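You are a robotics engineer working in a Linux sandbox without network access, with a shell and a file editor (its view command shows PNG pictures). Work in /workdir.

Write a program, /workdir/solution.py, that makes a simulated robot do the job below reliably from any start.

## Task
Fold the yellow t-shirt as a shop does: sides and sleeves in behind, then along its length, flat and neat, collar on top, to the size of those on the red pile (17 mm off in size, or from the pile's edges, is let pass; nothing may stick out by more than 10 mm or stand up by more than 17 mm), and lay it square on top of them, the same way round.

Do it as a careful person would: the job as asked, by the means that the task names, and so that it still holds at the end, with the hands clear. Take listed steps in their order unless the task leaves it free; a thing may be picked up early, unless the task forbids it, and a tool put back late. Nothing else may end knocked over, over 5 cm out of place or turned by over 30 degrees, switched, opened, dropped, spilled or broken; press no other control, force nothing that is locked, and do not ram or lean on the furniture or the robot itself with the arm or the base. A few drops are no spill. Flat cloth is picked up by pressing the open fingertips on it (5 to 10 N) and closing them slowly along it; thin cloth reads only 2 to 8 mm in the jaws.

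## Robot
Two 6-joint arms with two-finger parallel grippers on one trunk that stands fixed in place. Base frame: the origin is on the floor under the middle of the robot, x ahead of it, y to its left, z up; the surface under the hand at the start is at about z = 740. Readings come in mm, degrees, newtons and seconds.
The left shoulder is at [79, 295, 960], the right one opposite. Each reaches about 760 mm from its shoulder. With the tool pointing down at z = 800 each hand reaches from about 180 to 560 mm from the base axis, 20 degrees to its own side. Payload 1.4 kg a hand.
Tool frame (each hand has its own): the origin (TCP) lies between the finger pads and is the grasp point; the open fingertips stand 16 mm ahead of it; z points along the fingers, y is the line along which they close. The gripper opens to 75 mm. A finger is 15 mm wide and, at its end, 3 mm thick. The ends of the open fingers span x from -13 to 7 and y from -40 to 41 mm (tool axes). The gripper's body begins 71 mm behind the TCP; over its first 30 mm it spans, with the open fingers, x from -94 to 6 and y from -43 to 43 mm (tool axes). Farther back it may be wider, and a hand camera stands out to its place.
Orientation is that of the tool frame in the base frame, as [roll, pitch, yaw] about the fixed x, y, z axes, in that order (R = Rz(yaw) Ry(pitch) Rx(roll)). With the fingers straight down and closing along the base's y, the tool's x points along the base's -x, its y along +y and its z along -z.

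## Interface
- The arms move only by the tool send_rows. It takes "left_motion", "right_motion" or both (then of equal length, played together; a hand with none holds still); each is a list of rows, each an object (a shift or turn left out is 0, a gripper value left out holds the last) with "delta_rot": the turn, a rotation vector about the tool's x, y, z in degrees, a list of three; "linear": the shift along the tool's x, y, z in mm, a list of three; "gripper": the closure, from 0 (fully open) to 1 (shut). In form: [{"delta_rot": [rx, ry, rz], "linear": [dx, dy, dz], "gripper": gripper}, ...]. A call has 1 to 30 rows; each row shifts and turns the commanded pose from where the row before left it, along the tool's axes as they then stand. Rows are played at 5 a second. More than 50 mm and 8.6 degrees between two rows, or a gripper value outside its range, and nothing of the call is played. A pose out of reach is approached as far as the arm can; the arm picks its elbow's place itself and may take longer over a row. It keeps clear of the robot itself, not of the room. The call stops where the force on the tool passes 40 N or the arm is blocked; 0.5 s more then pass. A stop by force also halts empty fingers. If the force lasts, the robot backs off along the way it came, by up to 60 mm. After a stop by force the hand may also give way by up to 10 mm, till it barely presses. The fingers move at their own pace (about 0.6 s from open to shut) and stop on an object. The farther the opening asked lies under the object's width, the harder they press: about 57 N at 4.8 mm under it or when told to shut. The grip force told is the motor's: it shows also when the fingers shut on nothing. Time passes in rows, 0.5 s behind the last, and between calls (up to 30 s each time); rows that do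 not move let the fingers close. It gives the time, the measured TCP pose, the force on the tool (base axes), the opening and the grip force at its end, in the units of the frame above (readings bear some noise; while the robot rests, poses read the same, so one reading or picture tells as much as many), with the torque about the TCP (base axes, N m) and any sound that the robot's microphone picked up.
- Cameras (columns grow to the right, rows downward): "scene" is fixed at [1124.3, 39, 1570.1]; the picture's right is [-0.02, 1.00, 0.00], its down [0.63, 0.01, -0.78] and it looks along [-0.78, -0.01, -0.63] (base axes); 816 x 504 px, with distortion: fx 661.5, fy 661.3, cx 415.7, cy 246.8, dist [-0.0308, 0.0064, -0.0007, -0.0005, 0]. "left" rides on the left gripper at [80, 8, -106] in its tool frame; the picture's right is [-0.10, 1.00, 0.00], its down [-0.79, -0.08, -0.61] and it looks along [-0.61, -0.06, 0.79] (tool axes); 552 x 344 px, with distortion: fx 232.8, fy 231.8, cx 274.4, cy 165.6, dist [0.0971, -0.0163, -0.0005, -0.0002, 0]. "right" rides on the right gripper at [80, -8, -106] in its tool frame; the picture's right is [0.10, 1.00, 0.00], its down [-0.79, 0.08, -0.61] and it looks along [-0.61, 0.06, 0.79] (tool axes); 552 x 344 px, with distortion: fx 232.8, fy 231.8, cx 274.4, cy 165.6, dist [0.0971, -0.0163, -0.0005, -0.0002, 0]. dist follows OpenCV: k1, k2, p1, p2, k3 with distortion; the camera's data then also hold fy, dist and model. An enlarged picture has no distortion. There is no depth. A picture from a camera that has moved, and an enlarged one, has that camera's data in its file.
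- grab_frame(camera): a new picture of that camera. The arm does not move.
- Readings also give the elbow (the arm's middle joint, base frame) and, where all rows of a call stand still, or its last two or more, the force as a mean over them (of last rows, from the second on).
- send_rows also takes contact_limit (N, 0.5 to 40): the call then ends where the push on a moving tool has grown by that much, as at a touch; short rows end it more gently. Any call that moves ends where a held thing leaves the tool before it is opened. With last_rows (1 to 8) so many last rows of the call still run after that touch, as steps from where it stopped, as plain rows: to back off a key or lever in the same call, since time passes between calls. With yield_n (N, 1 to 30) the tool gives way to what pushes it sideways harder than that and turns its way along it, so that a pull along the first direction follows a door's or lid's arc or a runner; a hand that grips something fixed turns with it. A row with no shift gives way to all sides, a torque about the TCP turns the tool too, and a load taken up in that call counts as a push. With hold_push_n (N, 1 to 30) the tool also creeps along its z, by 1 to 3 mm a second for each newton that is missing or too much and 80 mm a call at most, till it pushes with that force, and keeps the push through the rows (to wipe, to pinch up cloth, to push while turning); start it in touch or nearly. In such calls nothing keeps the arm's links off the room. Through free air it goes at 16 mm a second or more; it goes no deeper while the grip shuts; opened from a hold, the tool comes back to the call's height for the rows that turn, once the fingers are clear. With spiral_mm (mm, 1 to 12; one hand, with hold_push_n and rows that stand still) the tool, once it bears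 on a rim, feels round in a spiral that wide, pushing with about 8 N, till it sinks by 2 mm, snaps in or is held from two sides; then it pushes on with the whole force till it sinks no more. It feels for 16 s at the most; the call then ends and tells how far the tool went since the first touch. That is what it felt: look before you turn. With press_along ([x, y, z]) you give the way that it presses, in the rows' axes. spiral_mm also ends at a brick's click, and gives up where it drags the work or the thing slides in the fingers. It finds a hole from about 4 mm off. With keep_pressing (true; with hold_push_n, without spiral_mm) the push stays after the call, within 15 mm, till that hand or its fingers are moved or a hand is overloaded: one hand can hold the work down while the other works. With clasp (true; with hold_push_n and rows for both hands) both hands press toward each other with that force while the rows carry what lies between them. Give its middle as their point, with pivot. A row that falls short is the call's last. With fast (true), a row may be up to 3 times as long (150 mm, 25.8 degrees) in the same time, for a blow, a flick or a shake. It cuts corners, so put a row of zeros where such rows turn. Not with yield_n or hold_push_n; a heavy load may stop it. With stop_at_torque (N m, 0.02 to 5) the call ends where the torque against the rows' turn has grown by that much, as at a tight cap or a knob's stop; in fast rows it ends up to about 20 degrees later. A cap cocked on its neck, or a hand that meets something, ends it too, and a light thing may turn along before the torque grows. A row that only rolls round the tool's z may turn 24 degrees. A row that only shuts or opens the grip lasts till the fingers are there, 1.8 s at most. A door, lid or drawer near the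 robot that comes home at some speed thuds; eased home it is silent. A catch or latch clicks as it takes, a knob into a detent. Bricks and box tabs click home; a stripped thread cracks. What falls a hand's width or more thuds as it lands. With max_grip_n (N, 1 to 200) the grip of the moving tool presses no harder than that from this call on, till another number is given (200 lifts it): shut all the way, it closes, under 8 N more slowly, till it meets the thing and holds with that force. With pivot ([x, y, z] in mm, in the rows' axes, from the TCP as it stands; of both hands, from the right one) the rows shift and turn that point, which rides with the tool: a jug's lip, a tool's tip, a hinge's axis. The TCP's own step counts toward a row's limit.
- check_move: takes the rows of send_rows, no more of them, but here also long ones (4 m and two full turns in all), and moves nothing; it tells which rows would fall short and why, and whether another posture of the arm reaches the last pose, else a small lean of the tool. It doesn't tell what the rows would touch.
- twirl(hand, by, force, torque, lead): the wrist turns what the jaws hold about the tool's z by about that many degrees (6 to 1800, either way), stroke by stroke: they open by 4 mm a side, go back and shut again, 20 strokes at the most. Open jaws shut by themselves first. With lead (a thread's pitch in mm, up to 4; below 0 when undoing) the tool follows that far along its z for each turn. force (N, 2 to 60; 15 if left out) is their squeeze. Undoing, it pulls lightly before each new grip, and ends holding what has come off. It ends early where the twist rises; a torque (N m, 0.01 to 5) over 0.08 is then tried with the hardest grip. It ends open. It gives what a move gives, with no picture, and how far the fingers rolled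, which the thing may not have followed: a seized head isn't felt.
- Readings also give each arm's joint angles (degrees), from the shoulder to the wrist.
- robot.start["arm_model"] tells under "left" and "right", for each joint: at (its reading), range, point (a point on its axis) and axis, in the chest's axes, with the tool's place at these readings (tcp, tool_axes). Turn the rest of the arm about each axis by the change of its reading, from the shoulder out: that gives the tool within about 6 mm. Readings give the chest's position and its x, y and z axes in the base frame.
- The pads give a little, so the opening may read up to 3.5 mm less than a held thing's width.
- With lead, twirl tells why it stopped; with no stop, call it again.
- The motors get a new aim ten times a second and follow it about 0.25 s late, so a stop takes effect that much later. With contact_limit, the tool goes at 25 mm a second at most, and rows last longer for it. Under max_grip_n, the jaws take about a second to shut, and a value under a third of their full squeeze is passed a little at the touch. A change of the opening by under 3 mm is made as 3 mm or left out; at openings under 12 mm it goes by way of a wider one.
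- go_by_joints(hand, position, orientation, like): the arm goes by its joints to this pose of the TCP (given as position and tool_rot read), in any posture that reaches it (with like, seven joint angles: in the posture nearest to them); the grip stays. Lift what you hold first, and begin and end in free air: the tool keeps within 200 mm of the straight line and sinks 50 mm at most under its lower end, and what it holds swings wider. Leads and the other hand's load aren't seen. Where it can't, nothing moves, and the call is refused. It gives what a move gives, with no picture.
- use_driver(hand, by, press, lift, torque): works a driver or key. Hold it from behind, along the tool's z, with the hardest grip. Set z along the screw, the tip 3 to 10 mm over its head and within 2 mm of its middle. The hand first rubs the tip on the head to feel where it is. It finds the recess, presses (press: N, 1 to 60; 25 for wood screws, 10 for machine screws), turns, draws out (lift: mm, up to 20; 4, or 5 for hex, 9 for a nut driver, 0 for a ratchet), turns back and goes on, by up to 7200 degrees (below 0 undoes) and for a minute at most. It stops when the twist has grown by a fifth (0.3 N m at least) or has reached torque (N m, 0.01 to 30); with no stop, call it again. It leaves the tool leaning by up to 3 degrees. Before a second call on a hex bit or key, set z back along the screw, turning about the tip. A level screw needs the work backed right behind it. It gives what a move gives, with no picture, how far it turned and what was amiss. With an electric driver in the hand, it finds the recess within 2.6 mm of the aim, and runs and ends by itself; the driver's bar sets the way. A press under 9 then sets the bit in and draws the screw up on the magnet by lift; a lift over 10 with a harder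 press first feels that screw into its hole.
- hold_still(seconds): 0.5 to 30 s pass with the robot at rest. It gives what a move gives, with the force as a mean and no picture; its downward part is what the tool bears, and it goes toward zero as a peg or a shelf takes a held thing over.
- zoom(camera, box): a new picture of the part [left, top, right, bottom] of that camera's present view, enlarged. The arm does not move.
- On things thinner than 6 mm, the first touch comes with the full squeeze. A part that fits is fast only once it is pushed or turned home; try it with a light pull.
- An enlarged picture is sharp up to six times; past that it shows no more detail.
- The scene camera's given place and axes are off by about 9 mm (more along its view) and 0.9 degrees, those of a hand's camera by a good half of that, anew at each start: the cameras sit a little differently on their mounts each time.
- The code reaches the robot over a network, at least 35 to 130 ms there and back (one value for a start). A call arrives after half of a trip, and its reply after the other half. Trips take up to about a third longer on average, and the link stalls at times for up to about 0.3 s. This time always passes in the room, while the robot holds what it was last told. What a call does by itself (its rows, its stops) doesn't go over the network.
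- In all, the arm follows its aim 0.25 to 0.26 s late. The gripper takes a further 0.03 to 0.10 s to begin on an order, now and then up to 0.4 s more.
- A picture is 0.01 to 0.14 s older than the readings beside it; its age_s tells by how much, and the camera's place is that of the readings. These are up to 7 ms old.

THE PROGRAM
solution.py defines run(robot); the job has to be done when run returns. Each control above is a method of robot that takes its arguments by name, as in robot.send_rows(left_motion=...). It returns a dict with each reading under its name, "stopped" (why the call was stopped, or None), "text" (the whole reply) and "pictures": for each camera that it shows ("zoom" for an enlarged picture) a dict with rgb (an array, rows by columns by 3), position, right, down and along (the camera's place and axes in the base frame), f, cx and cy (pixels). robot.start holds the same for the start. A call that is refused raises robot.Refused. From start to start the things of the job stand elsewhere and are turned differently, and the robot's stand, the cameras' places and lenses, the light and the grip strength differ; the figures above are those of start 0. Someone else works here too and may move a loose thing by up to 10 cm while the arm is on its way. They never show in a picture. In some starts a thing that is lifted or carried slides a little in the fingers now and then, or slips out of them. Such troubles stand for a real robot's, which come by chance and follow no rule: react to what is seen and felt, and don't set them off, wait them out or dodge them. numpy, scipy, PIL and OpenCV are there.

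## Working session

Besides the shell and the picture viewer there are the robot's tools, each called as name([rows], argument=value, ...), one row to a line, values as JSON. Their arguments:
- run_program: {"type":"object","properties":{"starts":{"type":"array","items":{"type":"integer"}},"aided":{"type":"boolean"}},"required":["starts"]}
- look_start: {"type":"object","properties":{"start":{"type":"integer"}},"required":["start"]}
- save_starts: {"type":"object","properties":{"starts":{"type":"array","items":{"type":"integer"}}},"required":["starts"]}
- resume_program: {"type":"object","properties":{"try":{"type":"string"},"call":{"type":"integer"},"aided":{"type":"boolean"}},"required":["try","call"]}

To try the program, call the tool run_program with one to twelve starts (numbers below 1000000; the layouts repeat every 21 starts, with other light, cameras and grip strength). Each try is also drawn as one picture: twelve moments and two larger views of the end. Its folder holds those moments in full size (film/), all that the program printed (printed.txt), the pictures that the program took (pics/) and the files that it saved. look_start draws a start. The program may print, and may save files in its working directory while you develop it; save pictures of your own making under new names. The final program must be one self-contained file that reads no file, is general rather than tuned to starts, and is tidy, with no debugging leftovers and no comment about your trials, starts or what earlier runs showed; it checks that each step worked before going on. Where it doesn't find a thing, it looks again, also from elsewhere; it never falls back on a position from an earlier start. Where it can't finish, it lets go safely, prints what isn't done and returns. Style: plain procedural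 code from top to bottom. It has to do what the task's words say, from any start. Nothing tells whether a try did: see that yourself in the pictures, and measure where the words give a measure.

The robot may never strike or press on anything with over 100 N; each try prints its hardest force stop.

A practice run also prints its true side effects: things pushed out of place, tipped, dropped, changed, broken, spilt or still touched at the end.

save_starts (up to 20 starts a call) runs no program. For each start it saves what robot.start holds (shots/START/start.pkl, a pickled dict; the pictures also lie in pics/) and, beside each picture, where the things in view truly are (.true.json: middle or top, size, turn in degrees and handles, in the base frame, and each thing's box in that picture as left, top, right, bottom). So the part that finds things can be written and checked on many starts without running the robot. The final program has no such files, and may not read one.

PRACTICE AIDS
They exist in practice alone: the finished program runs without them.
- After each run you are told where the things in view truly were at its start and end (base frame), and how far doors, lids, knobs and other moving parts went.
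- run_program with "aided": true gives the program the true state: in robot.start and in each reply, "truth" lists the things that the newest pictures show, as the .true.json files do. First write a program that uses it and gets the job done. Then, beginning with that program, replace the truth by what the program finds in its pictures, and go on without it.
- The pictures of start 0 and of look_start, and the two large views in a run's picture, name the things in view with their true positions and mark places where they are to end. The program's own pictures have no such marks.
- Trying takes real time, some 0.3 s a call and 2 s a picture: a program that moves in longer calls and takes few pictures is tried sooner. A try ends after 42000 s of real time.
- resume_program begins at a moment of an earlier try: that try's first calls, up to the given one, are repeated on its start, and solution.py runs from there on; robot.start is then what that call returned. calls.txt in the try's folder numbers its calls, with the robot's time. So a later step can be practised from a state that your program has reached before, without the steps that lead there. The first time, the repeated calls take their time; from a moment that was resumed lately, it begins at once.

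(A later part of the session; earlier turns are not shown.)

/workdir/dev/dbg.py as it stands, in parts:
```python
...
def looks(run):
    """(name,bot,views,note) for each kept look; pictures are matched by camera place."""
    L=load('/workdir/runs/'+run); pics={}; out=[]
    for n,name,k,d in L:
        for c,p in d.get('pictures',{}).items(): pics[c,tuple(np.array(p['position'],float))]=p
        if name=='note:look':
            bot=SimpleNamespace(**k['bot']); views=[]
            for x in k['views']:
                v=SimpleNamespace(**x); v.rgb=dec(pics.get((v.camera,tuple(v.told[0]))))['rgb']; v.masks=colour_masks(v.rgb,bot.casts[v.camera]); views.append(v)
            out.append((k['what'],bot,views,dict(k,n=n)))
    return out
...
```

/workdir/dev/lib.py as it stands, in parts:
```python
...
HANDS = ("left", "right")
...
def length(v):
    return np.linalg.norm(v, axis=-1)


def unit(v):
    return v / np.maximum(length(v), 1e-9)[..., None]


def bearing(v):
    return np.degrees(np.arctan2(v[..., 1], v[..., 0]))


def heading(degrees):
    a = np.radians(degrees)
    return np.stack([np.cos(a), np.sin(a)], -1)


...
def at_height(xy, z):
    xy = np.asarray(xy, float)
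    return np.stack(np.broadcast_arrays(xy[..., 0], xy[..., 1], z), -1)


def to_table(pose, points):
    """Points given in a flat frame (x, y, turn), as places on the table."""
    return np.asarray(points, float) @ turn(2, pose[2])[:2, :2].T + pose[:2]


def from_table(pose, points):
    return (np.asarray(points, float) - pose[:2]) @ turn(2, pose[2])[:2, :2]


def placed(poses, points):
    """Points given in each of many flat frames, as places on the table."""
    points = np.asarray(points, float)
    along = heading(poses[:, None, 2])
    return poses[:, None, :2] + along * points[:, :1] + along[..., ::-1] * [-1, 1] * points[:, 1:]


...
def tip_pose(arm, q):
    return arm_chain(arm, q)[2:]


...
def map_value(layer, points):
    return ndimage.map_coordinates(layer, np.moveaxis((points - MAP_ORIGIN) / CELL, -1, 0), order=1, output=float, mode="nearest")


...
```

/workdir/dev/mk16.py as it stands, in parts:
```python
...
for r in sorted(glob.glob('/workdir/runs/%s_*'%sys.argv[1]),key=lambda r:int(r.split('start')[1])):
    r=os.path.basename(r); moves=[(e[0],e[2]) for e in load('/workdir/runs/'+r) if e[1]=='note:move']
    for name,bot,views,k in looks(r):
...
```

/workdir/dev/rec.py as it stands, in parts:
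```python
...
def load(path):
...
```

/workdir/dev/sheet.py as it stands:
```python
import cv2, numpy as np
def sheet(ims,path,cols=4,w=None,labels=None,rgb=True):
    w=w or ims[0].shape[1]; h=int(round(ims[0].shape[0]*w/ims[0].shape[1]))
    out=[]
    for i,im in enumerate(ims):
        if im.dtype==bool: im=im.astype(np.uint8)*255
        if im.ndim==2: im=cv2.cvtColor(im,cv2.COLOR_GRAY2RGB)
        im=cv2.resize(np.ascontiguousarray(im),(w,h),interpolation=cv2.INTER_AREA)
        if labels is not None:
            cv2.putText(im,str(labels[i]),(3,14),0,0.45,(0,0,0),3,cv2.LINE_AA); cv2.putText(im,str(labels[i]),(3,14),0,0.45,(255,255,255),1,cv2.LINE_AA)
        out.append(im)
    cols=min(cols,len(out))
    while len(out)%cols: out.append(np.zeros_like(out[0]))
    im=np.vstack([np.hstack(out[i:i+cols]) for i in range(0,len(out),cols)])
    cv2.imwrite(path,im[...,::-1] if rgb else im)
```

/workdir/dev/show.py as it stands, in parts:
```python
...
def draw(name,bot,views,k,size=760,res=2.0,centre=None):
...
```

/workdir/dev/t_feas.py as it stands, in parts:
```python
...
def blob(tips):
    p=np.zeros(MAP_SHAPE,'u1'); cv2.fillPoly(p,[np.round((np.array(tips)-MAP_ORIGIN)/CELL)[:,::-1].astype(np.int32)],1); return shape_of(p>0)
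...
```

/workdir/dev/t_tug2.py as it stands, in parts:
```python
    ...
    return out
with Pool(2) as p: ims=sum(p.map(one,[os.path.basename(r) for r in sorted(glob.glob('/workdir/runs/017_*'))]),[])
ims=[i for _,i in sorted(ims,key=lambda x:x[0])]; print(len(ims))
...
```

View /workdir/view/a.png

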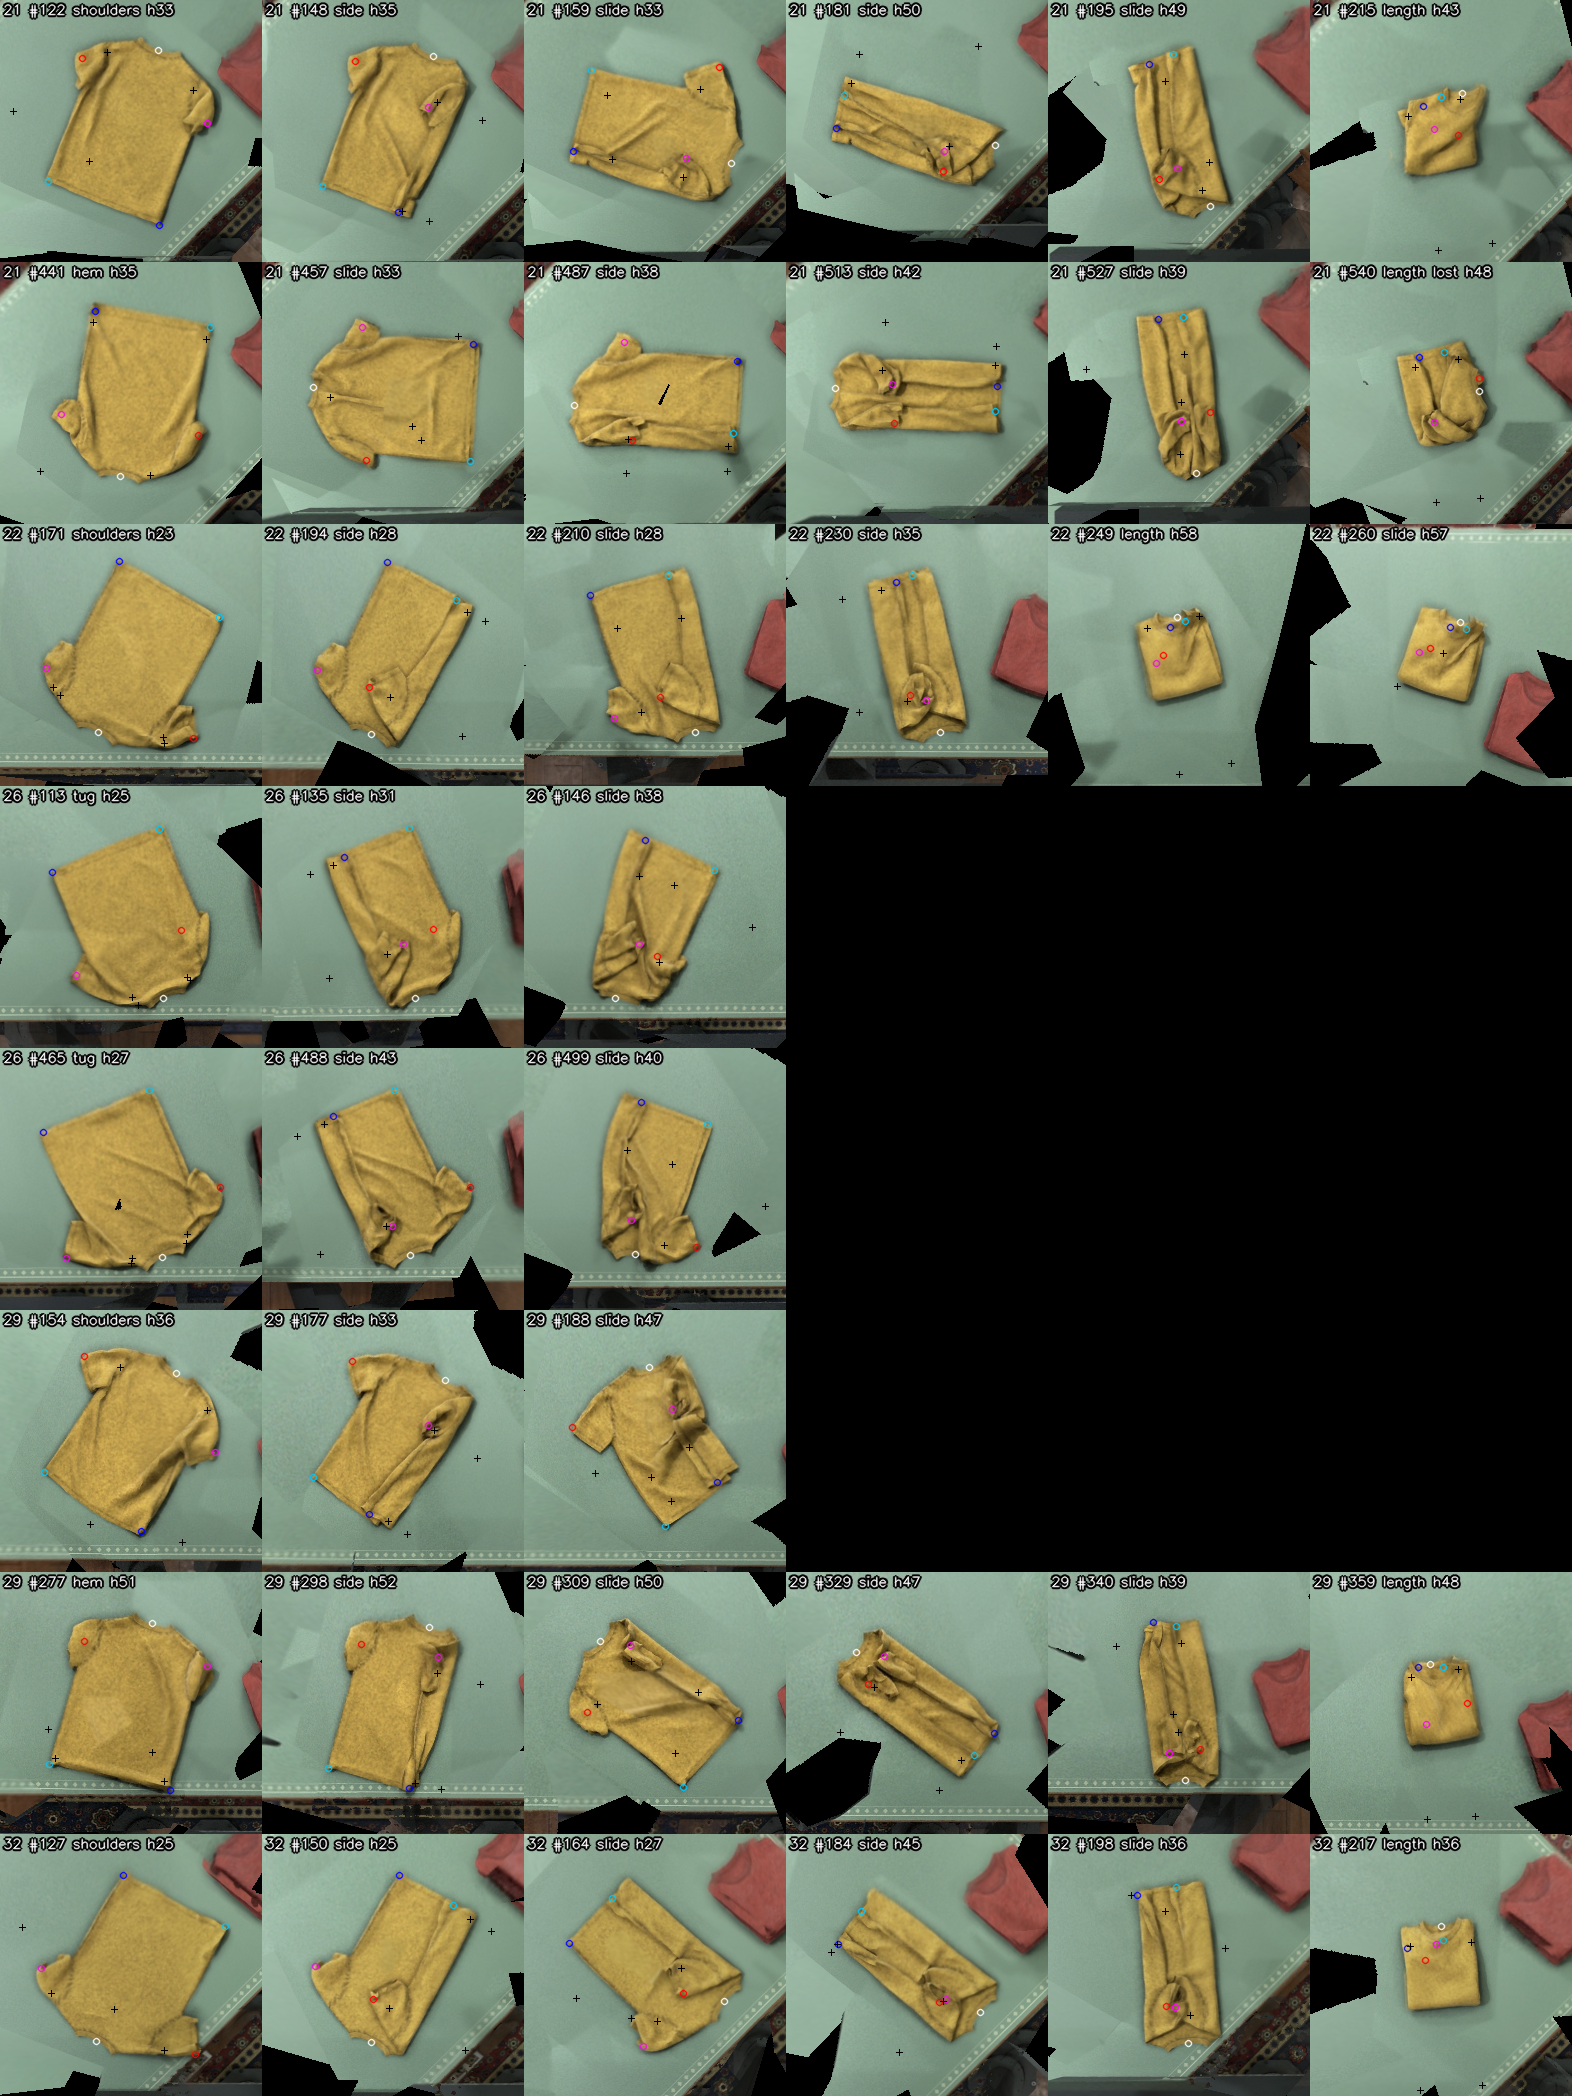

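View /workdir/view/b.png

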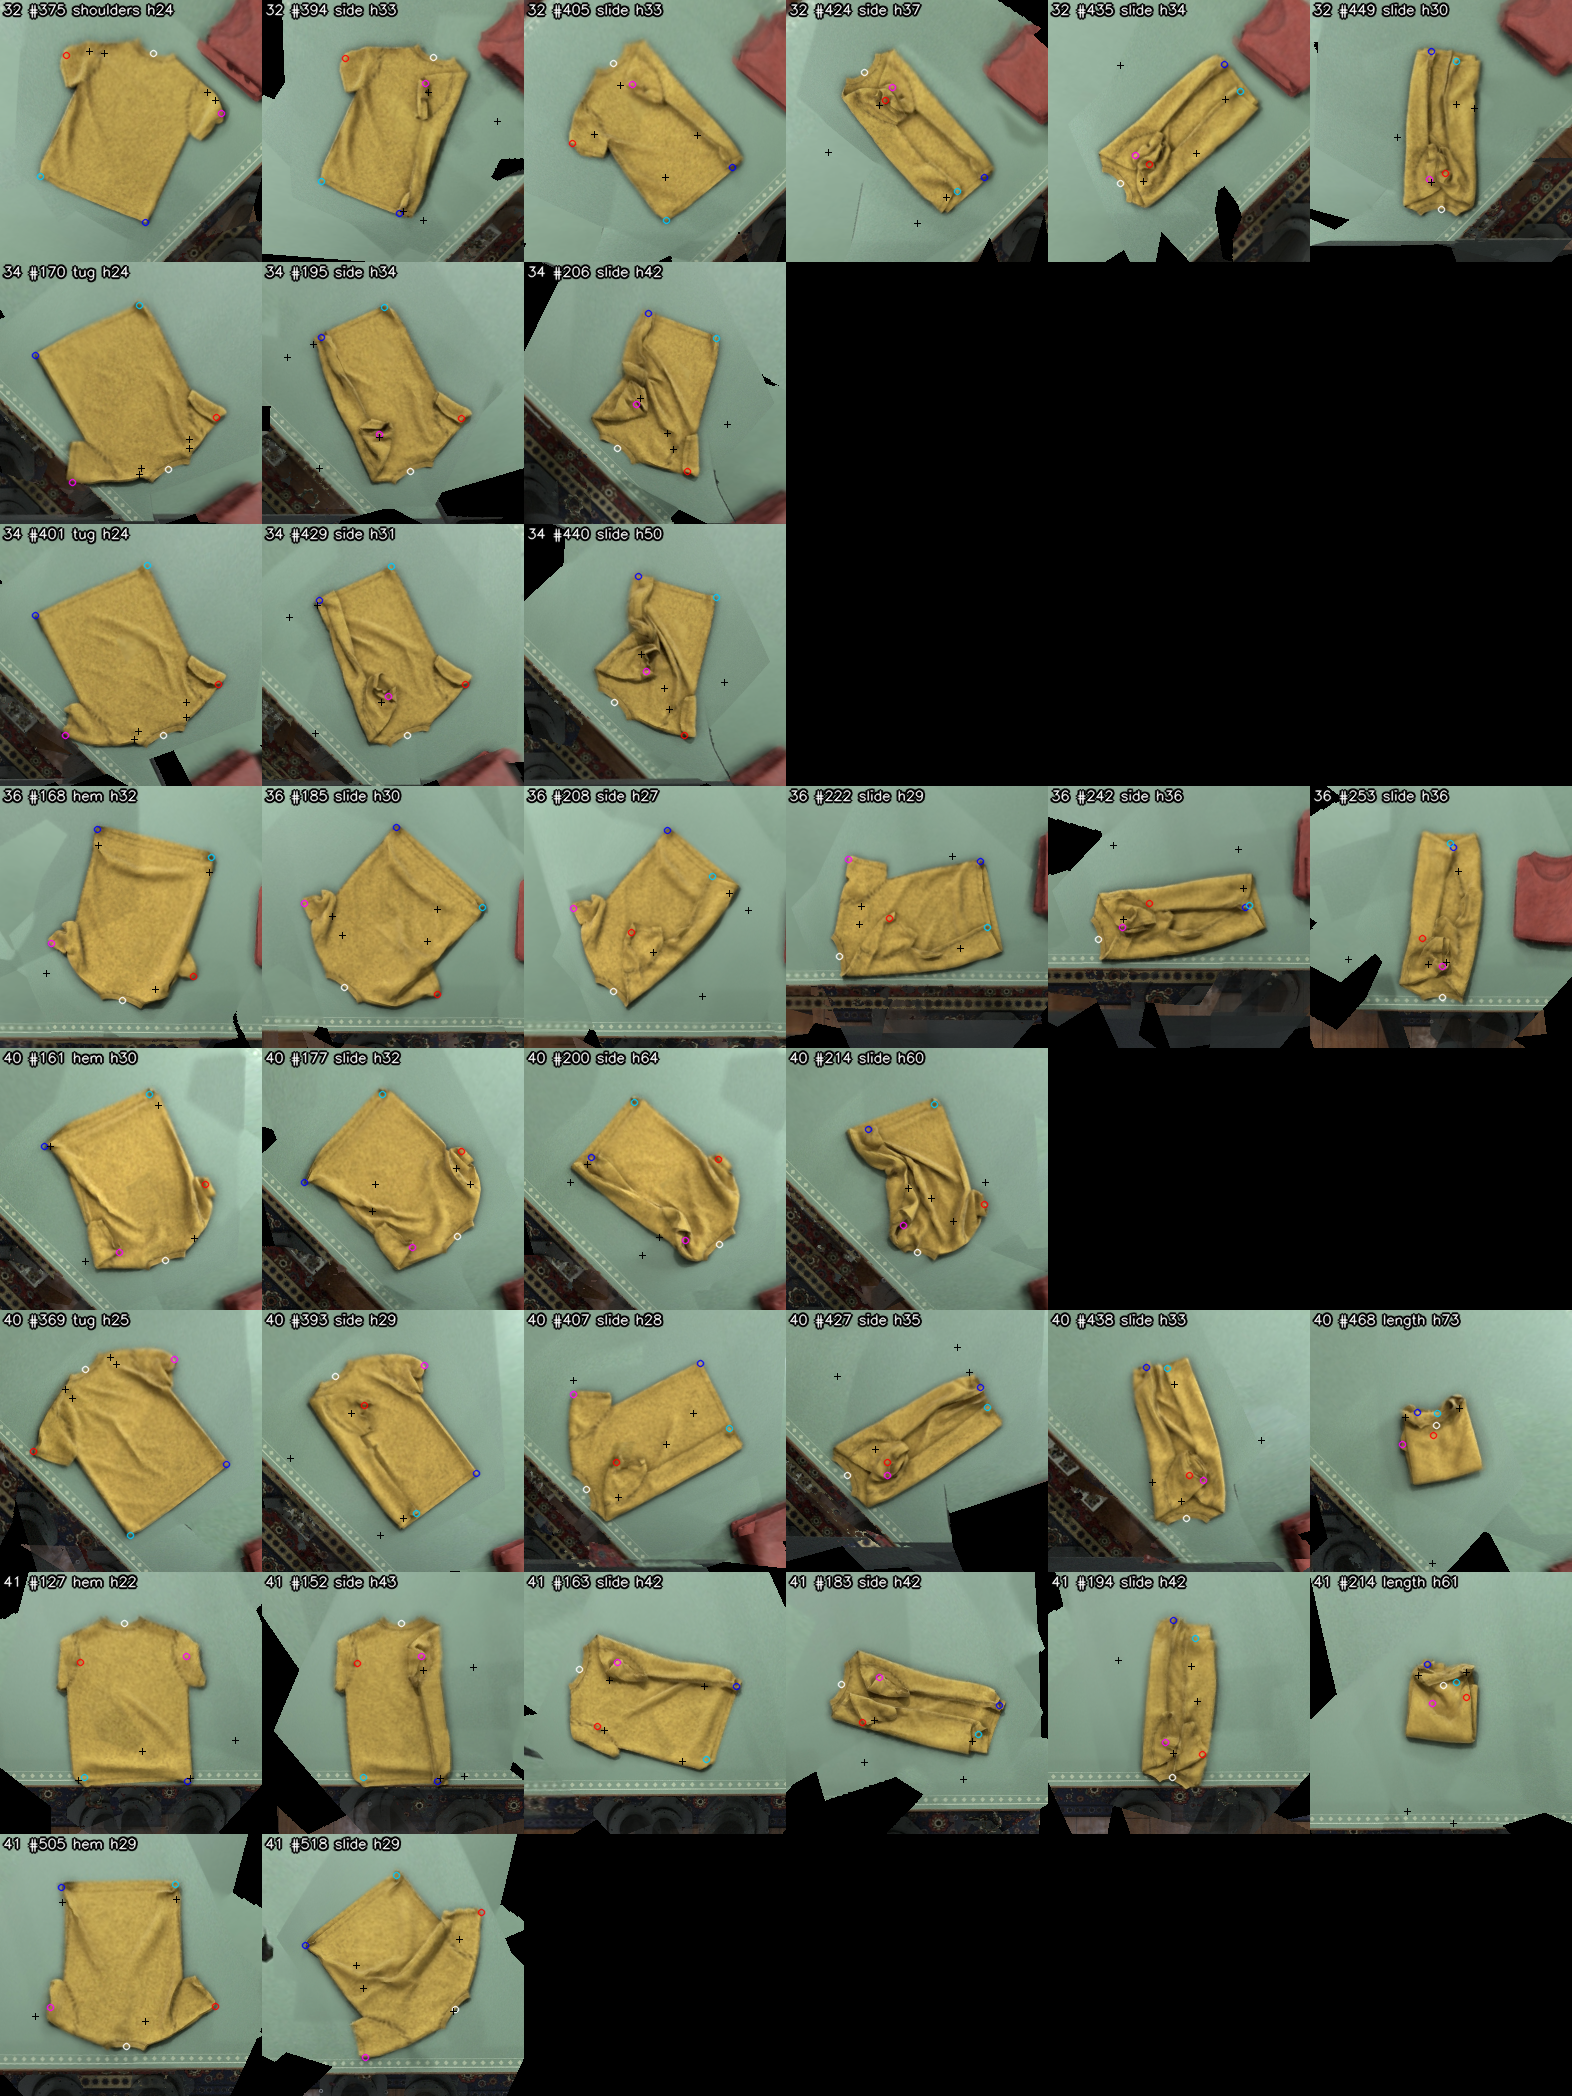

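```bash
cd /workdir/dev; cat > t_slide.py <<'E'
from dbg import *
import glob,os
from t_feas import blob
D=[]
for r in sorted(glob.glob('/workdir/runs/029_*'))+sorted(glob.glob('/workdir/runs/017_*'))+sorted(glob.glob('/workdir/runs/016_*')):
    L=[e for e in load(r) if e[1] in('note:look','note:move')]
    for i,e in enumerate(L):
        if e[1]=='note:move' and e[2]['kind']=='slide' and len(e[2]['paths'])==2:
            a=[x for x in L[:i] if x[1]=='note:look'][-1]; b=[x for x in L[i:] if x[1]=='note:look']
            if not b: continue
            b=b[0]; arms=a[2]['bot']['arms']
            T={h:tip_pose(arms[h],q) for h,q in e[2]['paths'].items()}
            D.append(dict(name=os.path.basename(r).replace('_start',':')+f'#{b[0]}',before=a[2]['outline'],after=b[2]['outline'],tips=np.array([T[h][0][:,:2] for h in HANDS]),jaws=np.array([T[h][1][:,:2,1] for h in HANDS])))
pickle.dump(D,open('/workdir/dev/slides.pkl','wb')); print(len(D))
E
time ./py t_slide.py
```

```text
56
real	0m1.878s
user	0m1.660s
sys	0m0.268s
```

```bash
cd /workdir/dev; cat > t_slide2.py <<'E'
from dbg import *
from t_feas import blob
D=pickle.load(open('/workdir/dev/slides.pkl','rb')); ims=[];lab=[]; R=[]
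for d in D:
    A,B=blob(d['before']),blob(d['after']); tips=d['tips']
    poses=at_height(tips.mean(0),np.degrees(np.unwrap(np.radians(bearing(tips[0]-tips[1])))))
    own=from_table(poses[0],A.outline); pts=from_table(poses[0],tips[:,0]); cloth=from_table(poses[0],A.points[::60])
    p=least_squares(lambda p:map_value(B.distance,to_table(p,own[::3])),poses[-1],loss='cauchy',f_scale=8).x
    bad=np.percentile(np.abs(map_value(B.distance,to_table(p,own))),92)
    f1=f2=0; 
    c,s,ang=cv2.minAreaRect(cloth.astype('f4')); ax=heading(ang+90*(s[1]>s[0])); ay=ax[::-1]*[-1,1]; u=cloth@ax; width=len(A.points)*4/np.ptp(u)
    F1=[];F2=[]
    for a,b in zip(poses,poses[1:]):
        ways=unit(from_table(a,to_table(b,cloth))-cloth)
        pushed=np.maximum(((cloth-pts[:,None])*ways).sum(-1),0)
        near=length(cloth-pts[:,None]).argmin(0); pushed=pushed[near,np.arange(len(cloth))]
        F1.append(np.sqrt((pushed**2).mean()))
        M=[]
        for k,sg in ((np.argmax(pts@ax),1),(np.argmin(pts@ax),-1)):
            o=sg*(cloth-pts[k])@ax>0; r=cloth[o]-pts[k]; M.append(abs((r[:,0]*ways[o,1]-r[:,1]*ways[o,0]).sum())*240*6/width**2)
        F2.append(max(M))
    way=length(placed(poses,cloth)[-1]-placed(poses,cloth)[0])
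    R.append((bad,d['name'],width,length(pts[0]-pts[1]),np.mean(F1),np.mean(F2),poses[-1,2]-poses[0,2],way.mean()))
    im=np.full((220,220,3),255,'u1'); P=lambda q:np.round(110+(np.c_[q@ay,-(q@ax)]-[cloth.mean(0)@ay,-cloth.mean(0)@ax])*[-1,1]*[-1,1]/2.8).astype('i4')
    cv2.polylines(im,[P(own)],True,(0,0,0),1); cv2.polylines(im,[P(from_table(p,B.outline))],True,(255,0,0),1)
    for q in P(pts): cv2.circle(im,tuple(q.tolist()),4,(0,0,255),-1)
    m=len(poses)//2; g=cloth[::14]; w=unit(from_table(poses[m-1],to_table(poses[m],g))-g)
    for a,b in zip(P(g),P(g+25*w)): cv2.arrowedLine(im,tuple(a.tolist()),tuple(b.tolist()),(0,150,0),1,tipLength=0.4)
    ims.append(im); lab.append('%s b%.0f p%.0f m%.0f'%(d['name'][1:],bad,np.mean(F1),np.mean(F2)))
o=np.argsort([-r[0] for r in R]); o=[i for i in o if R[i][2]>205]
for i in o: print('bad %.0f %s width %.0f apart %.0f pushed %.0f moment %.0f turn %.0f way %.0f'%R[i])
sheet([ims[i] for i in o],'/workdir/view/a.png',7,labels=[lab[i] for i in o])
E
./py t_slide2.py
```

```text
bad 85 016:20#237 width 260 apart 175 pushed 80 moment 744 turn -82 way 184
bad 74 017:9#185 width 248 apart 230 pushed 64 moment 282 turn 57 way 176
bad 49 029:34#440 width 248 apart 158 pushed 44 moment 932 turn -68 way 144
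bad 45 029:41#518 width 323 apart 280 pushed 56 moment 543 turn 53 way 133
bad 41 029:34#206 width 244 apart 158 pushed 51 moment 939 turn -65 way 140
bad 39 029:26#499 width 254 apart 266 pushed 71 moment 126 turn -45 way 189
bad 38 029:40#214 width 244 apart 146 pushed 38 moment 950 turn -53 way 115
bad 30 017:3#315 width 260 apart 269 pushed 31 moment 246 turn 80 way 201
bad 28 017:3#189 width 264 apart 300 pushed 65 moment 72 turn 98 way 203
bad 26 029:21#457 width 310 apart 261 pushed 62 moment 156 turn -88 way 220
bad 24 029:29#188 width 263 apart 146 pushed 43 moment 1037 turn 75 way 160
bad 22 029:26#146 width 241 apart 230 pushed 70 moment 254 turn -49 way 189
bad 19 029:36#185 width 303 apart 257 pushed 54 moment 285 turn -30 way 79
bad 17 017:15#237 width 251 apart 180 pushed 51 moment 660 turn 66 way 151
bad 13 029:36#222 width 252 apart 269 pushed 27 moment 114 turn -41 way 163
bad 12 029:40#407 width 256 apart 293 pushed 38 moment 151 turn 83 way 200
bad 12 017:8#176 width 258 apart 270 pushed 49 moment 306 turn 55 way 120
bad 12 017:7#259 width 249 apart 257 pushed 41 moment 268 turn -77 way 188
bad 11 029:21#159 width 267 apart 292 pushed 52 moment 196 turn -85 way 188
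bad 11 017:5#141 width 254 apart 292 pushed 53 moment 221 turn 66 way 143
bad 11 017:3#270 width 328 apart 261 pushed 64 moment 147 turn 38 way 95
bad 9 017:15#353 width 259 apart 182 pushed 55 moment 689 turn 66 way 154
bad 9 029:41#163 width 251 apart 285 pushed 51 moment 234 turn 72 way 157
bad 9 017:4#314 width 255 apart 305 pushed 58 moment 203 turn 80 way 169
bad 9 029:40#177 width 303 apart 246 pushed 58 moment 497 turn 27 way 76
bad 8 017:1#223 width 253 apart 280 pushed 37 moment 264 turn -60 way 146
bad 8 029:32#164 width 251 apart 152 pushed 58 moment 754 turn 85 way 192
bad 8 029:29#309 width 254 apart 266 pushed 49 moment 213 turn 71 way 155
bad 7 017:9#154 width 316 apart 266 pushed 55 moment 276 turn -29 way 74
bad 6 017:6#132 width 253 apart 177 pushed 53 moment 974 turn 84 way 181
bad 6 017:12#280 width 251 apart 247 pushed 67 moment 171 turn 50 way 199
bad 5 029:22#210 width 257 apart 266 pushed 63 moment 114 turn 45 way 240
bad 5 016:10#221 width 242 apart 280 pushed 52 moment 182 turn 74 way 157
bad 5 017:10#289 width 257 apart 266 pushed 63 moment 183 turn 52 way 175
bad 5 016:6#154 width 240 apart 257 pushed 47 moment 74 turn 24 way 70
bad 5 017:2#123 width 255 apart 202 pushed 42 moment 743 turn 73 way 157
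bad 5 029:39#335 width 248 apart 247 pushed 63 moment 179 turn 53 way 208
bad 4 029:32#405 width 272 apart 266 pushed 51 moment 217 turn 63 way 141
bad 3 029:51#288 width 238 apart 230 pushed 62 moment 197 turn 41 way 244
```

View /workdir/view/a.png

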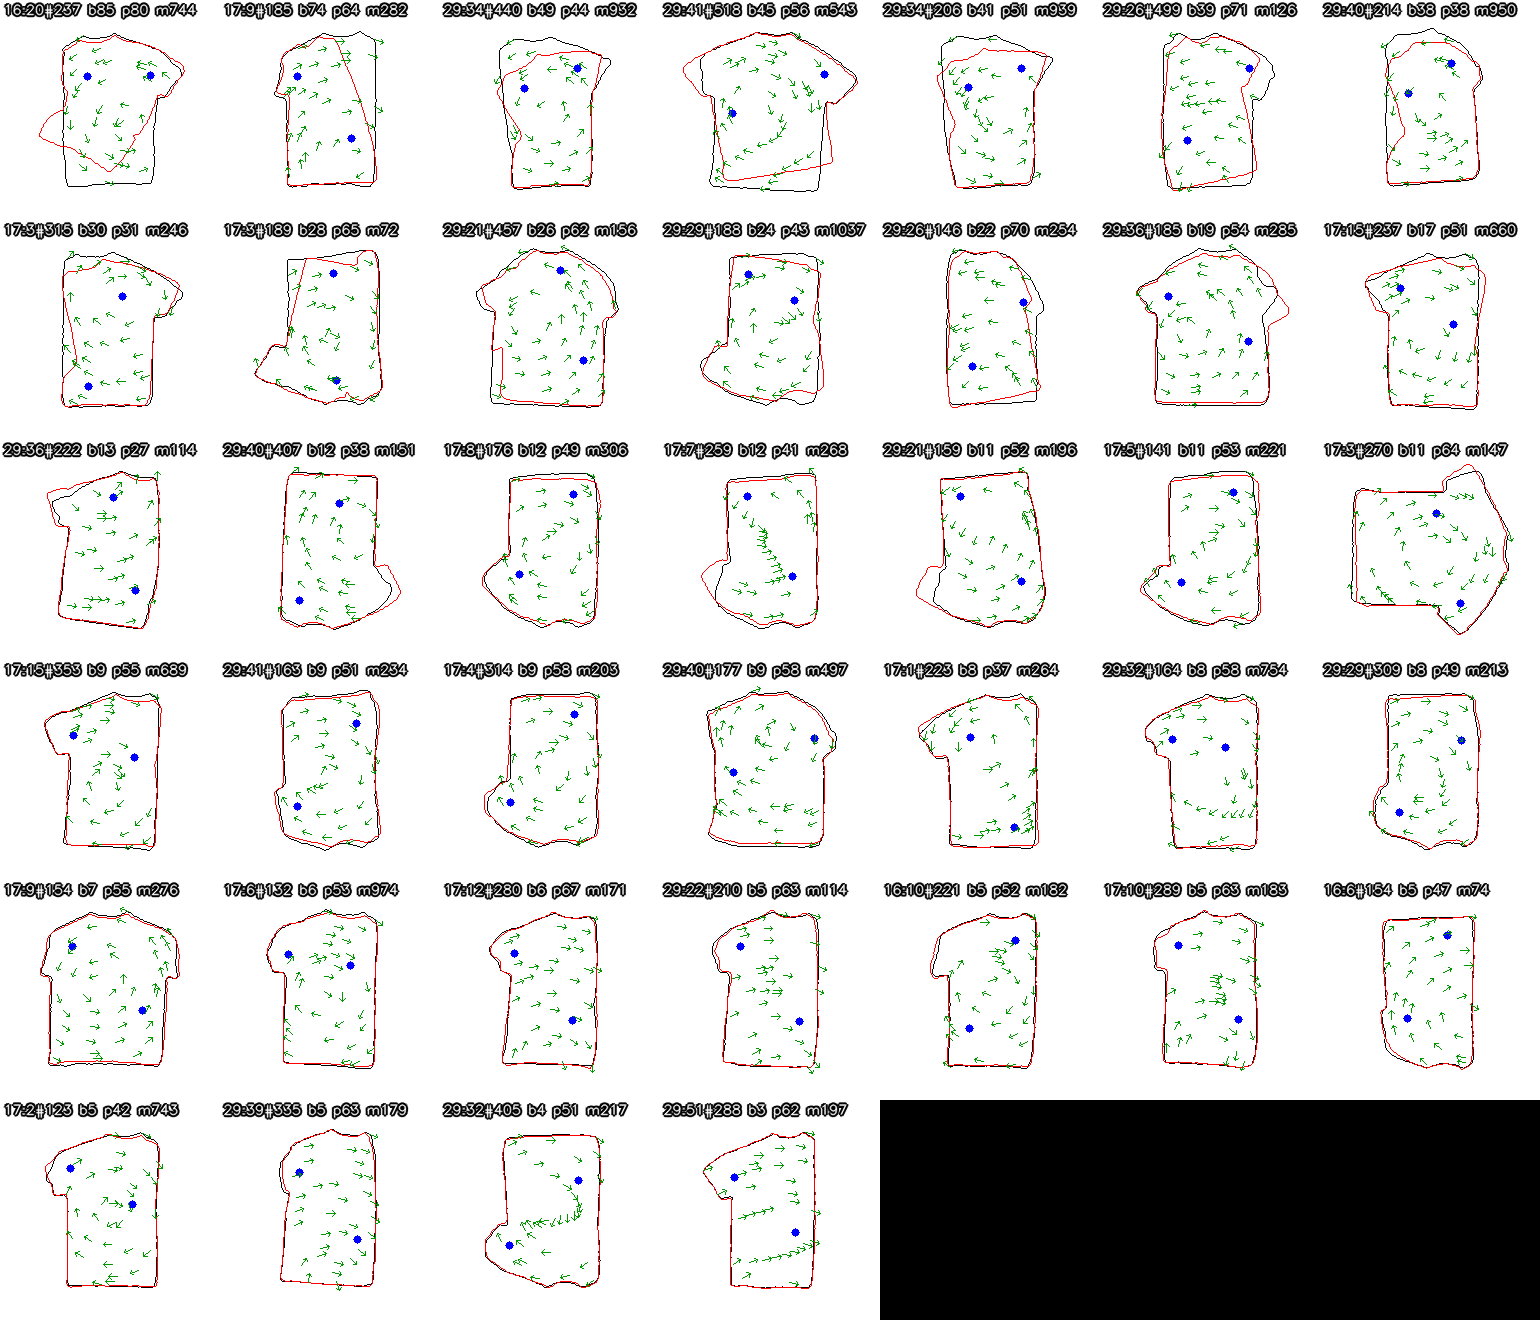

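```bash
cd /workdir/dev; cat show.py | head -40; cat > show5.py <<'E'
"""show5.py run kind : before/after pairs of a kind of move"""
from dbg import *
import glob,os
from show import draw
from multiprocessing import Pool
opt=dict(a.split('=') for a in sys.argv[3:] if '=' in a); S=[a for a in sys.argv[3:] if '=' not in a]; N=int(opt.get('cols',8)); size=int(opt.get('size',660)); res=float(opt.get('res',3.3))
runs=[f'{sys.argv[1]}_start{s}' for s in S] or sorted((os.path.basename(p) for p in glob.glob(f'/workdir/runs/{sys.argv[1]}_*')),key=lambda r:int(r.split('start')[1]))
def face(k):
    y=[t for t in k['truth'] or [] if 'yellow' in t['name']]
    if not y: return '?'
    c=np.array(y[0]['own_corners'])[:,:2]; n=np.array(y[0]['neck'][:2]); a=n-c[2:].mean(0); b=c[3]-c[2]
    return 'U' if a[0]*b[1]-a[1]*b[0]>0 else 'D'
def one(r):
    L=looks(r); row=[]
    for a,b in zip(L,L[1:]):
        if b[0]==sys.argv[2] and b[3]['marks'] and opt.get('from',face(a[3]))==face(a[3]):
            a=(a[0],a[1],a[2],dict(a[3],marks=b[3]['marks'][::2]))
            row+=[(draw(*l,size,res),f"{r.split('start')[1]} #{l[3]['n']} {l[0][:5]} {face(l[3])}") for l in (a,b)]
    return row
with Pool(2) as p: R=sum(p.map(one,runs),[])
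sheet([a for a,_ in R],'/workdir/view/a.png',N,labels=[b for _,b in R])
E
./py show5.py 029 shoulders from=U
```

```text
"""show.py run [starts] : top-down pictures of all kept looks"""
from dbg import *
import glob,os
def draw(name,bot,views,k,size=760,res=2.0,centre=None):
    o=k['outline']; c=(o.max(0)+o.min(0))/2 if centre is None else centre
    im=top_view(bot,[v for v in views if v.camera!='scene'] ,c,size,res).copy()
    for t in k.get('truth') or []:
        if 'yellow' in t['name'] and 'own_corners' in t:
            for p,col in zip(t['own_corners']+[t['neck']],[(0,0,255),(0,200,255),(255,0,0),(255,0,255),(255,255,255)]):
                cv2.circle(im,tuple(top_px(np.array(p),c,size,res).tolist()),3,col,1,cv2.LINE_AA)
    for line in k.get('lines',[]): cv2.polylines(im,[top_px(np.array(line),c,size,res)],False,(0,0,0),1,cv2.LINE_AA)
    for p in k.get('marks',[]): cv2.drawMarker(im,tuple(top_px(np.array(p),c,size,res).tolist()),(0,0,0),cv2.MARKER_CROSS,7)
    return im
if __name__=='__main__':
    ims=[];lab=[]; opt=dict(a.split('=') for a in sys.argv[2:] if '=' in a); S=[a for a in sys.argv[2:] if '=' not in a]
    runs=[r for a in sys.argv[1].split(',') for r in ([f'{a}_start{s}' for s in S] or sorted((os.path.basename(p) for p in glob.glob(f'/workdir/runs/{a}_*')),key=lambda r:int(r.split('start')[1].split('_')[0])))]
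    for r in runs:
        for name,bot,views,k in eval('looks(r)[%s]'%opt.get('k',':')):
            ims.append(draw(name,bot,views,k,int(opt.get('size',700)),float(opt.get('res',2.2)))); lab.append(f"{r.split('start')[1]} #{k['n']} {name}")
    sheet(ims,'/workdir/view/a.png',int(opt.get('cols',6)),labels=lab)
```

View /workdir/view/a.png

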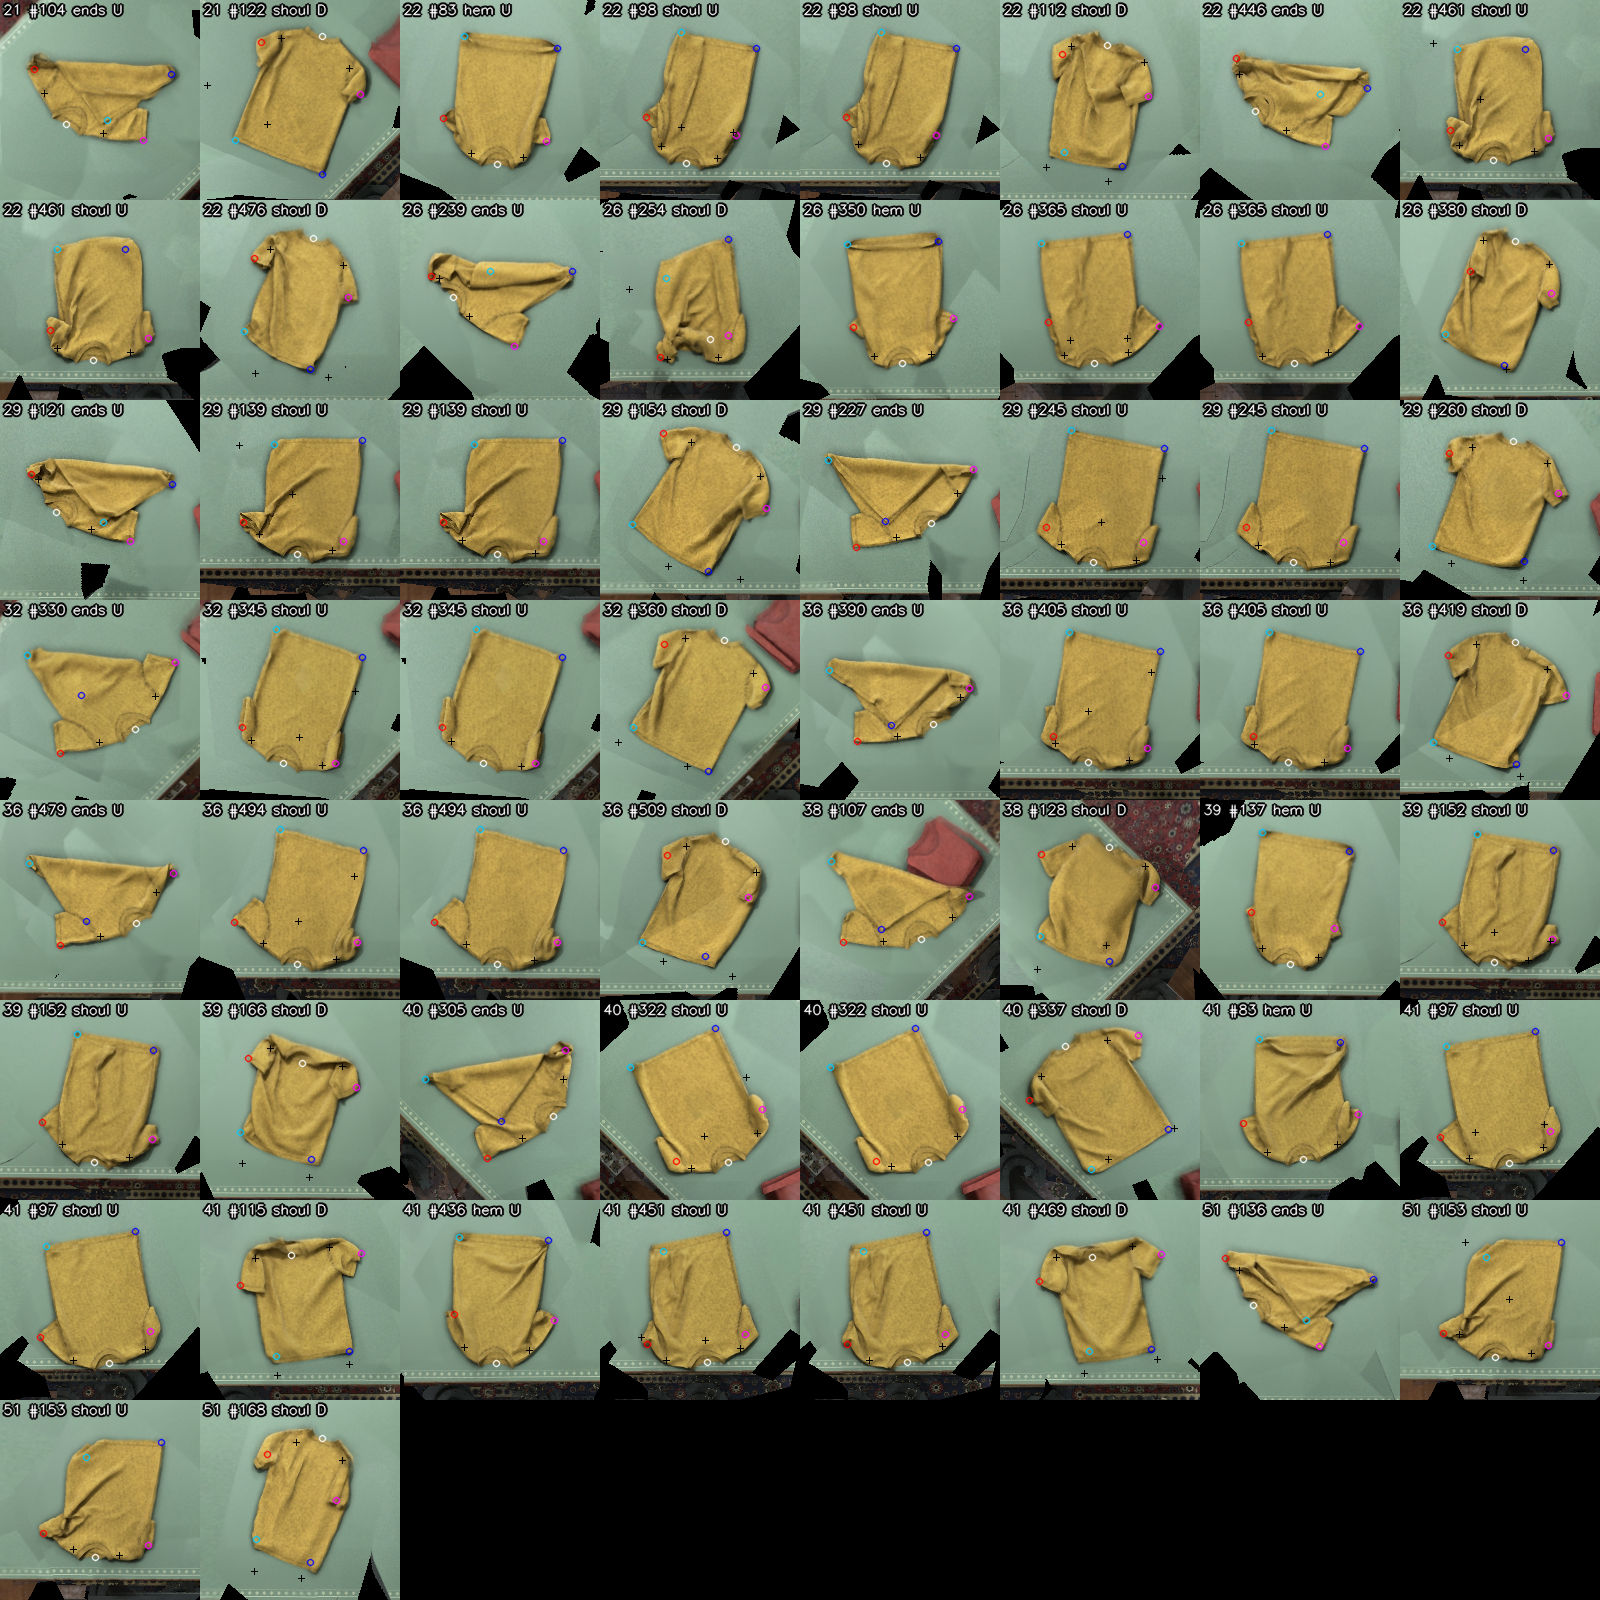

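```bash
cd /workdir/dev; ./py show5.py 029 shoulders from=D cols=10 res=4.1; cp ../view/a.png ../view/b.png; ./py show5.py 029 hem cols=10 res=4.1
```

```text
(no output)
```

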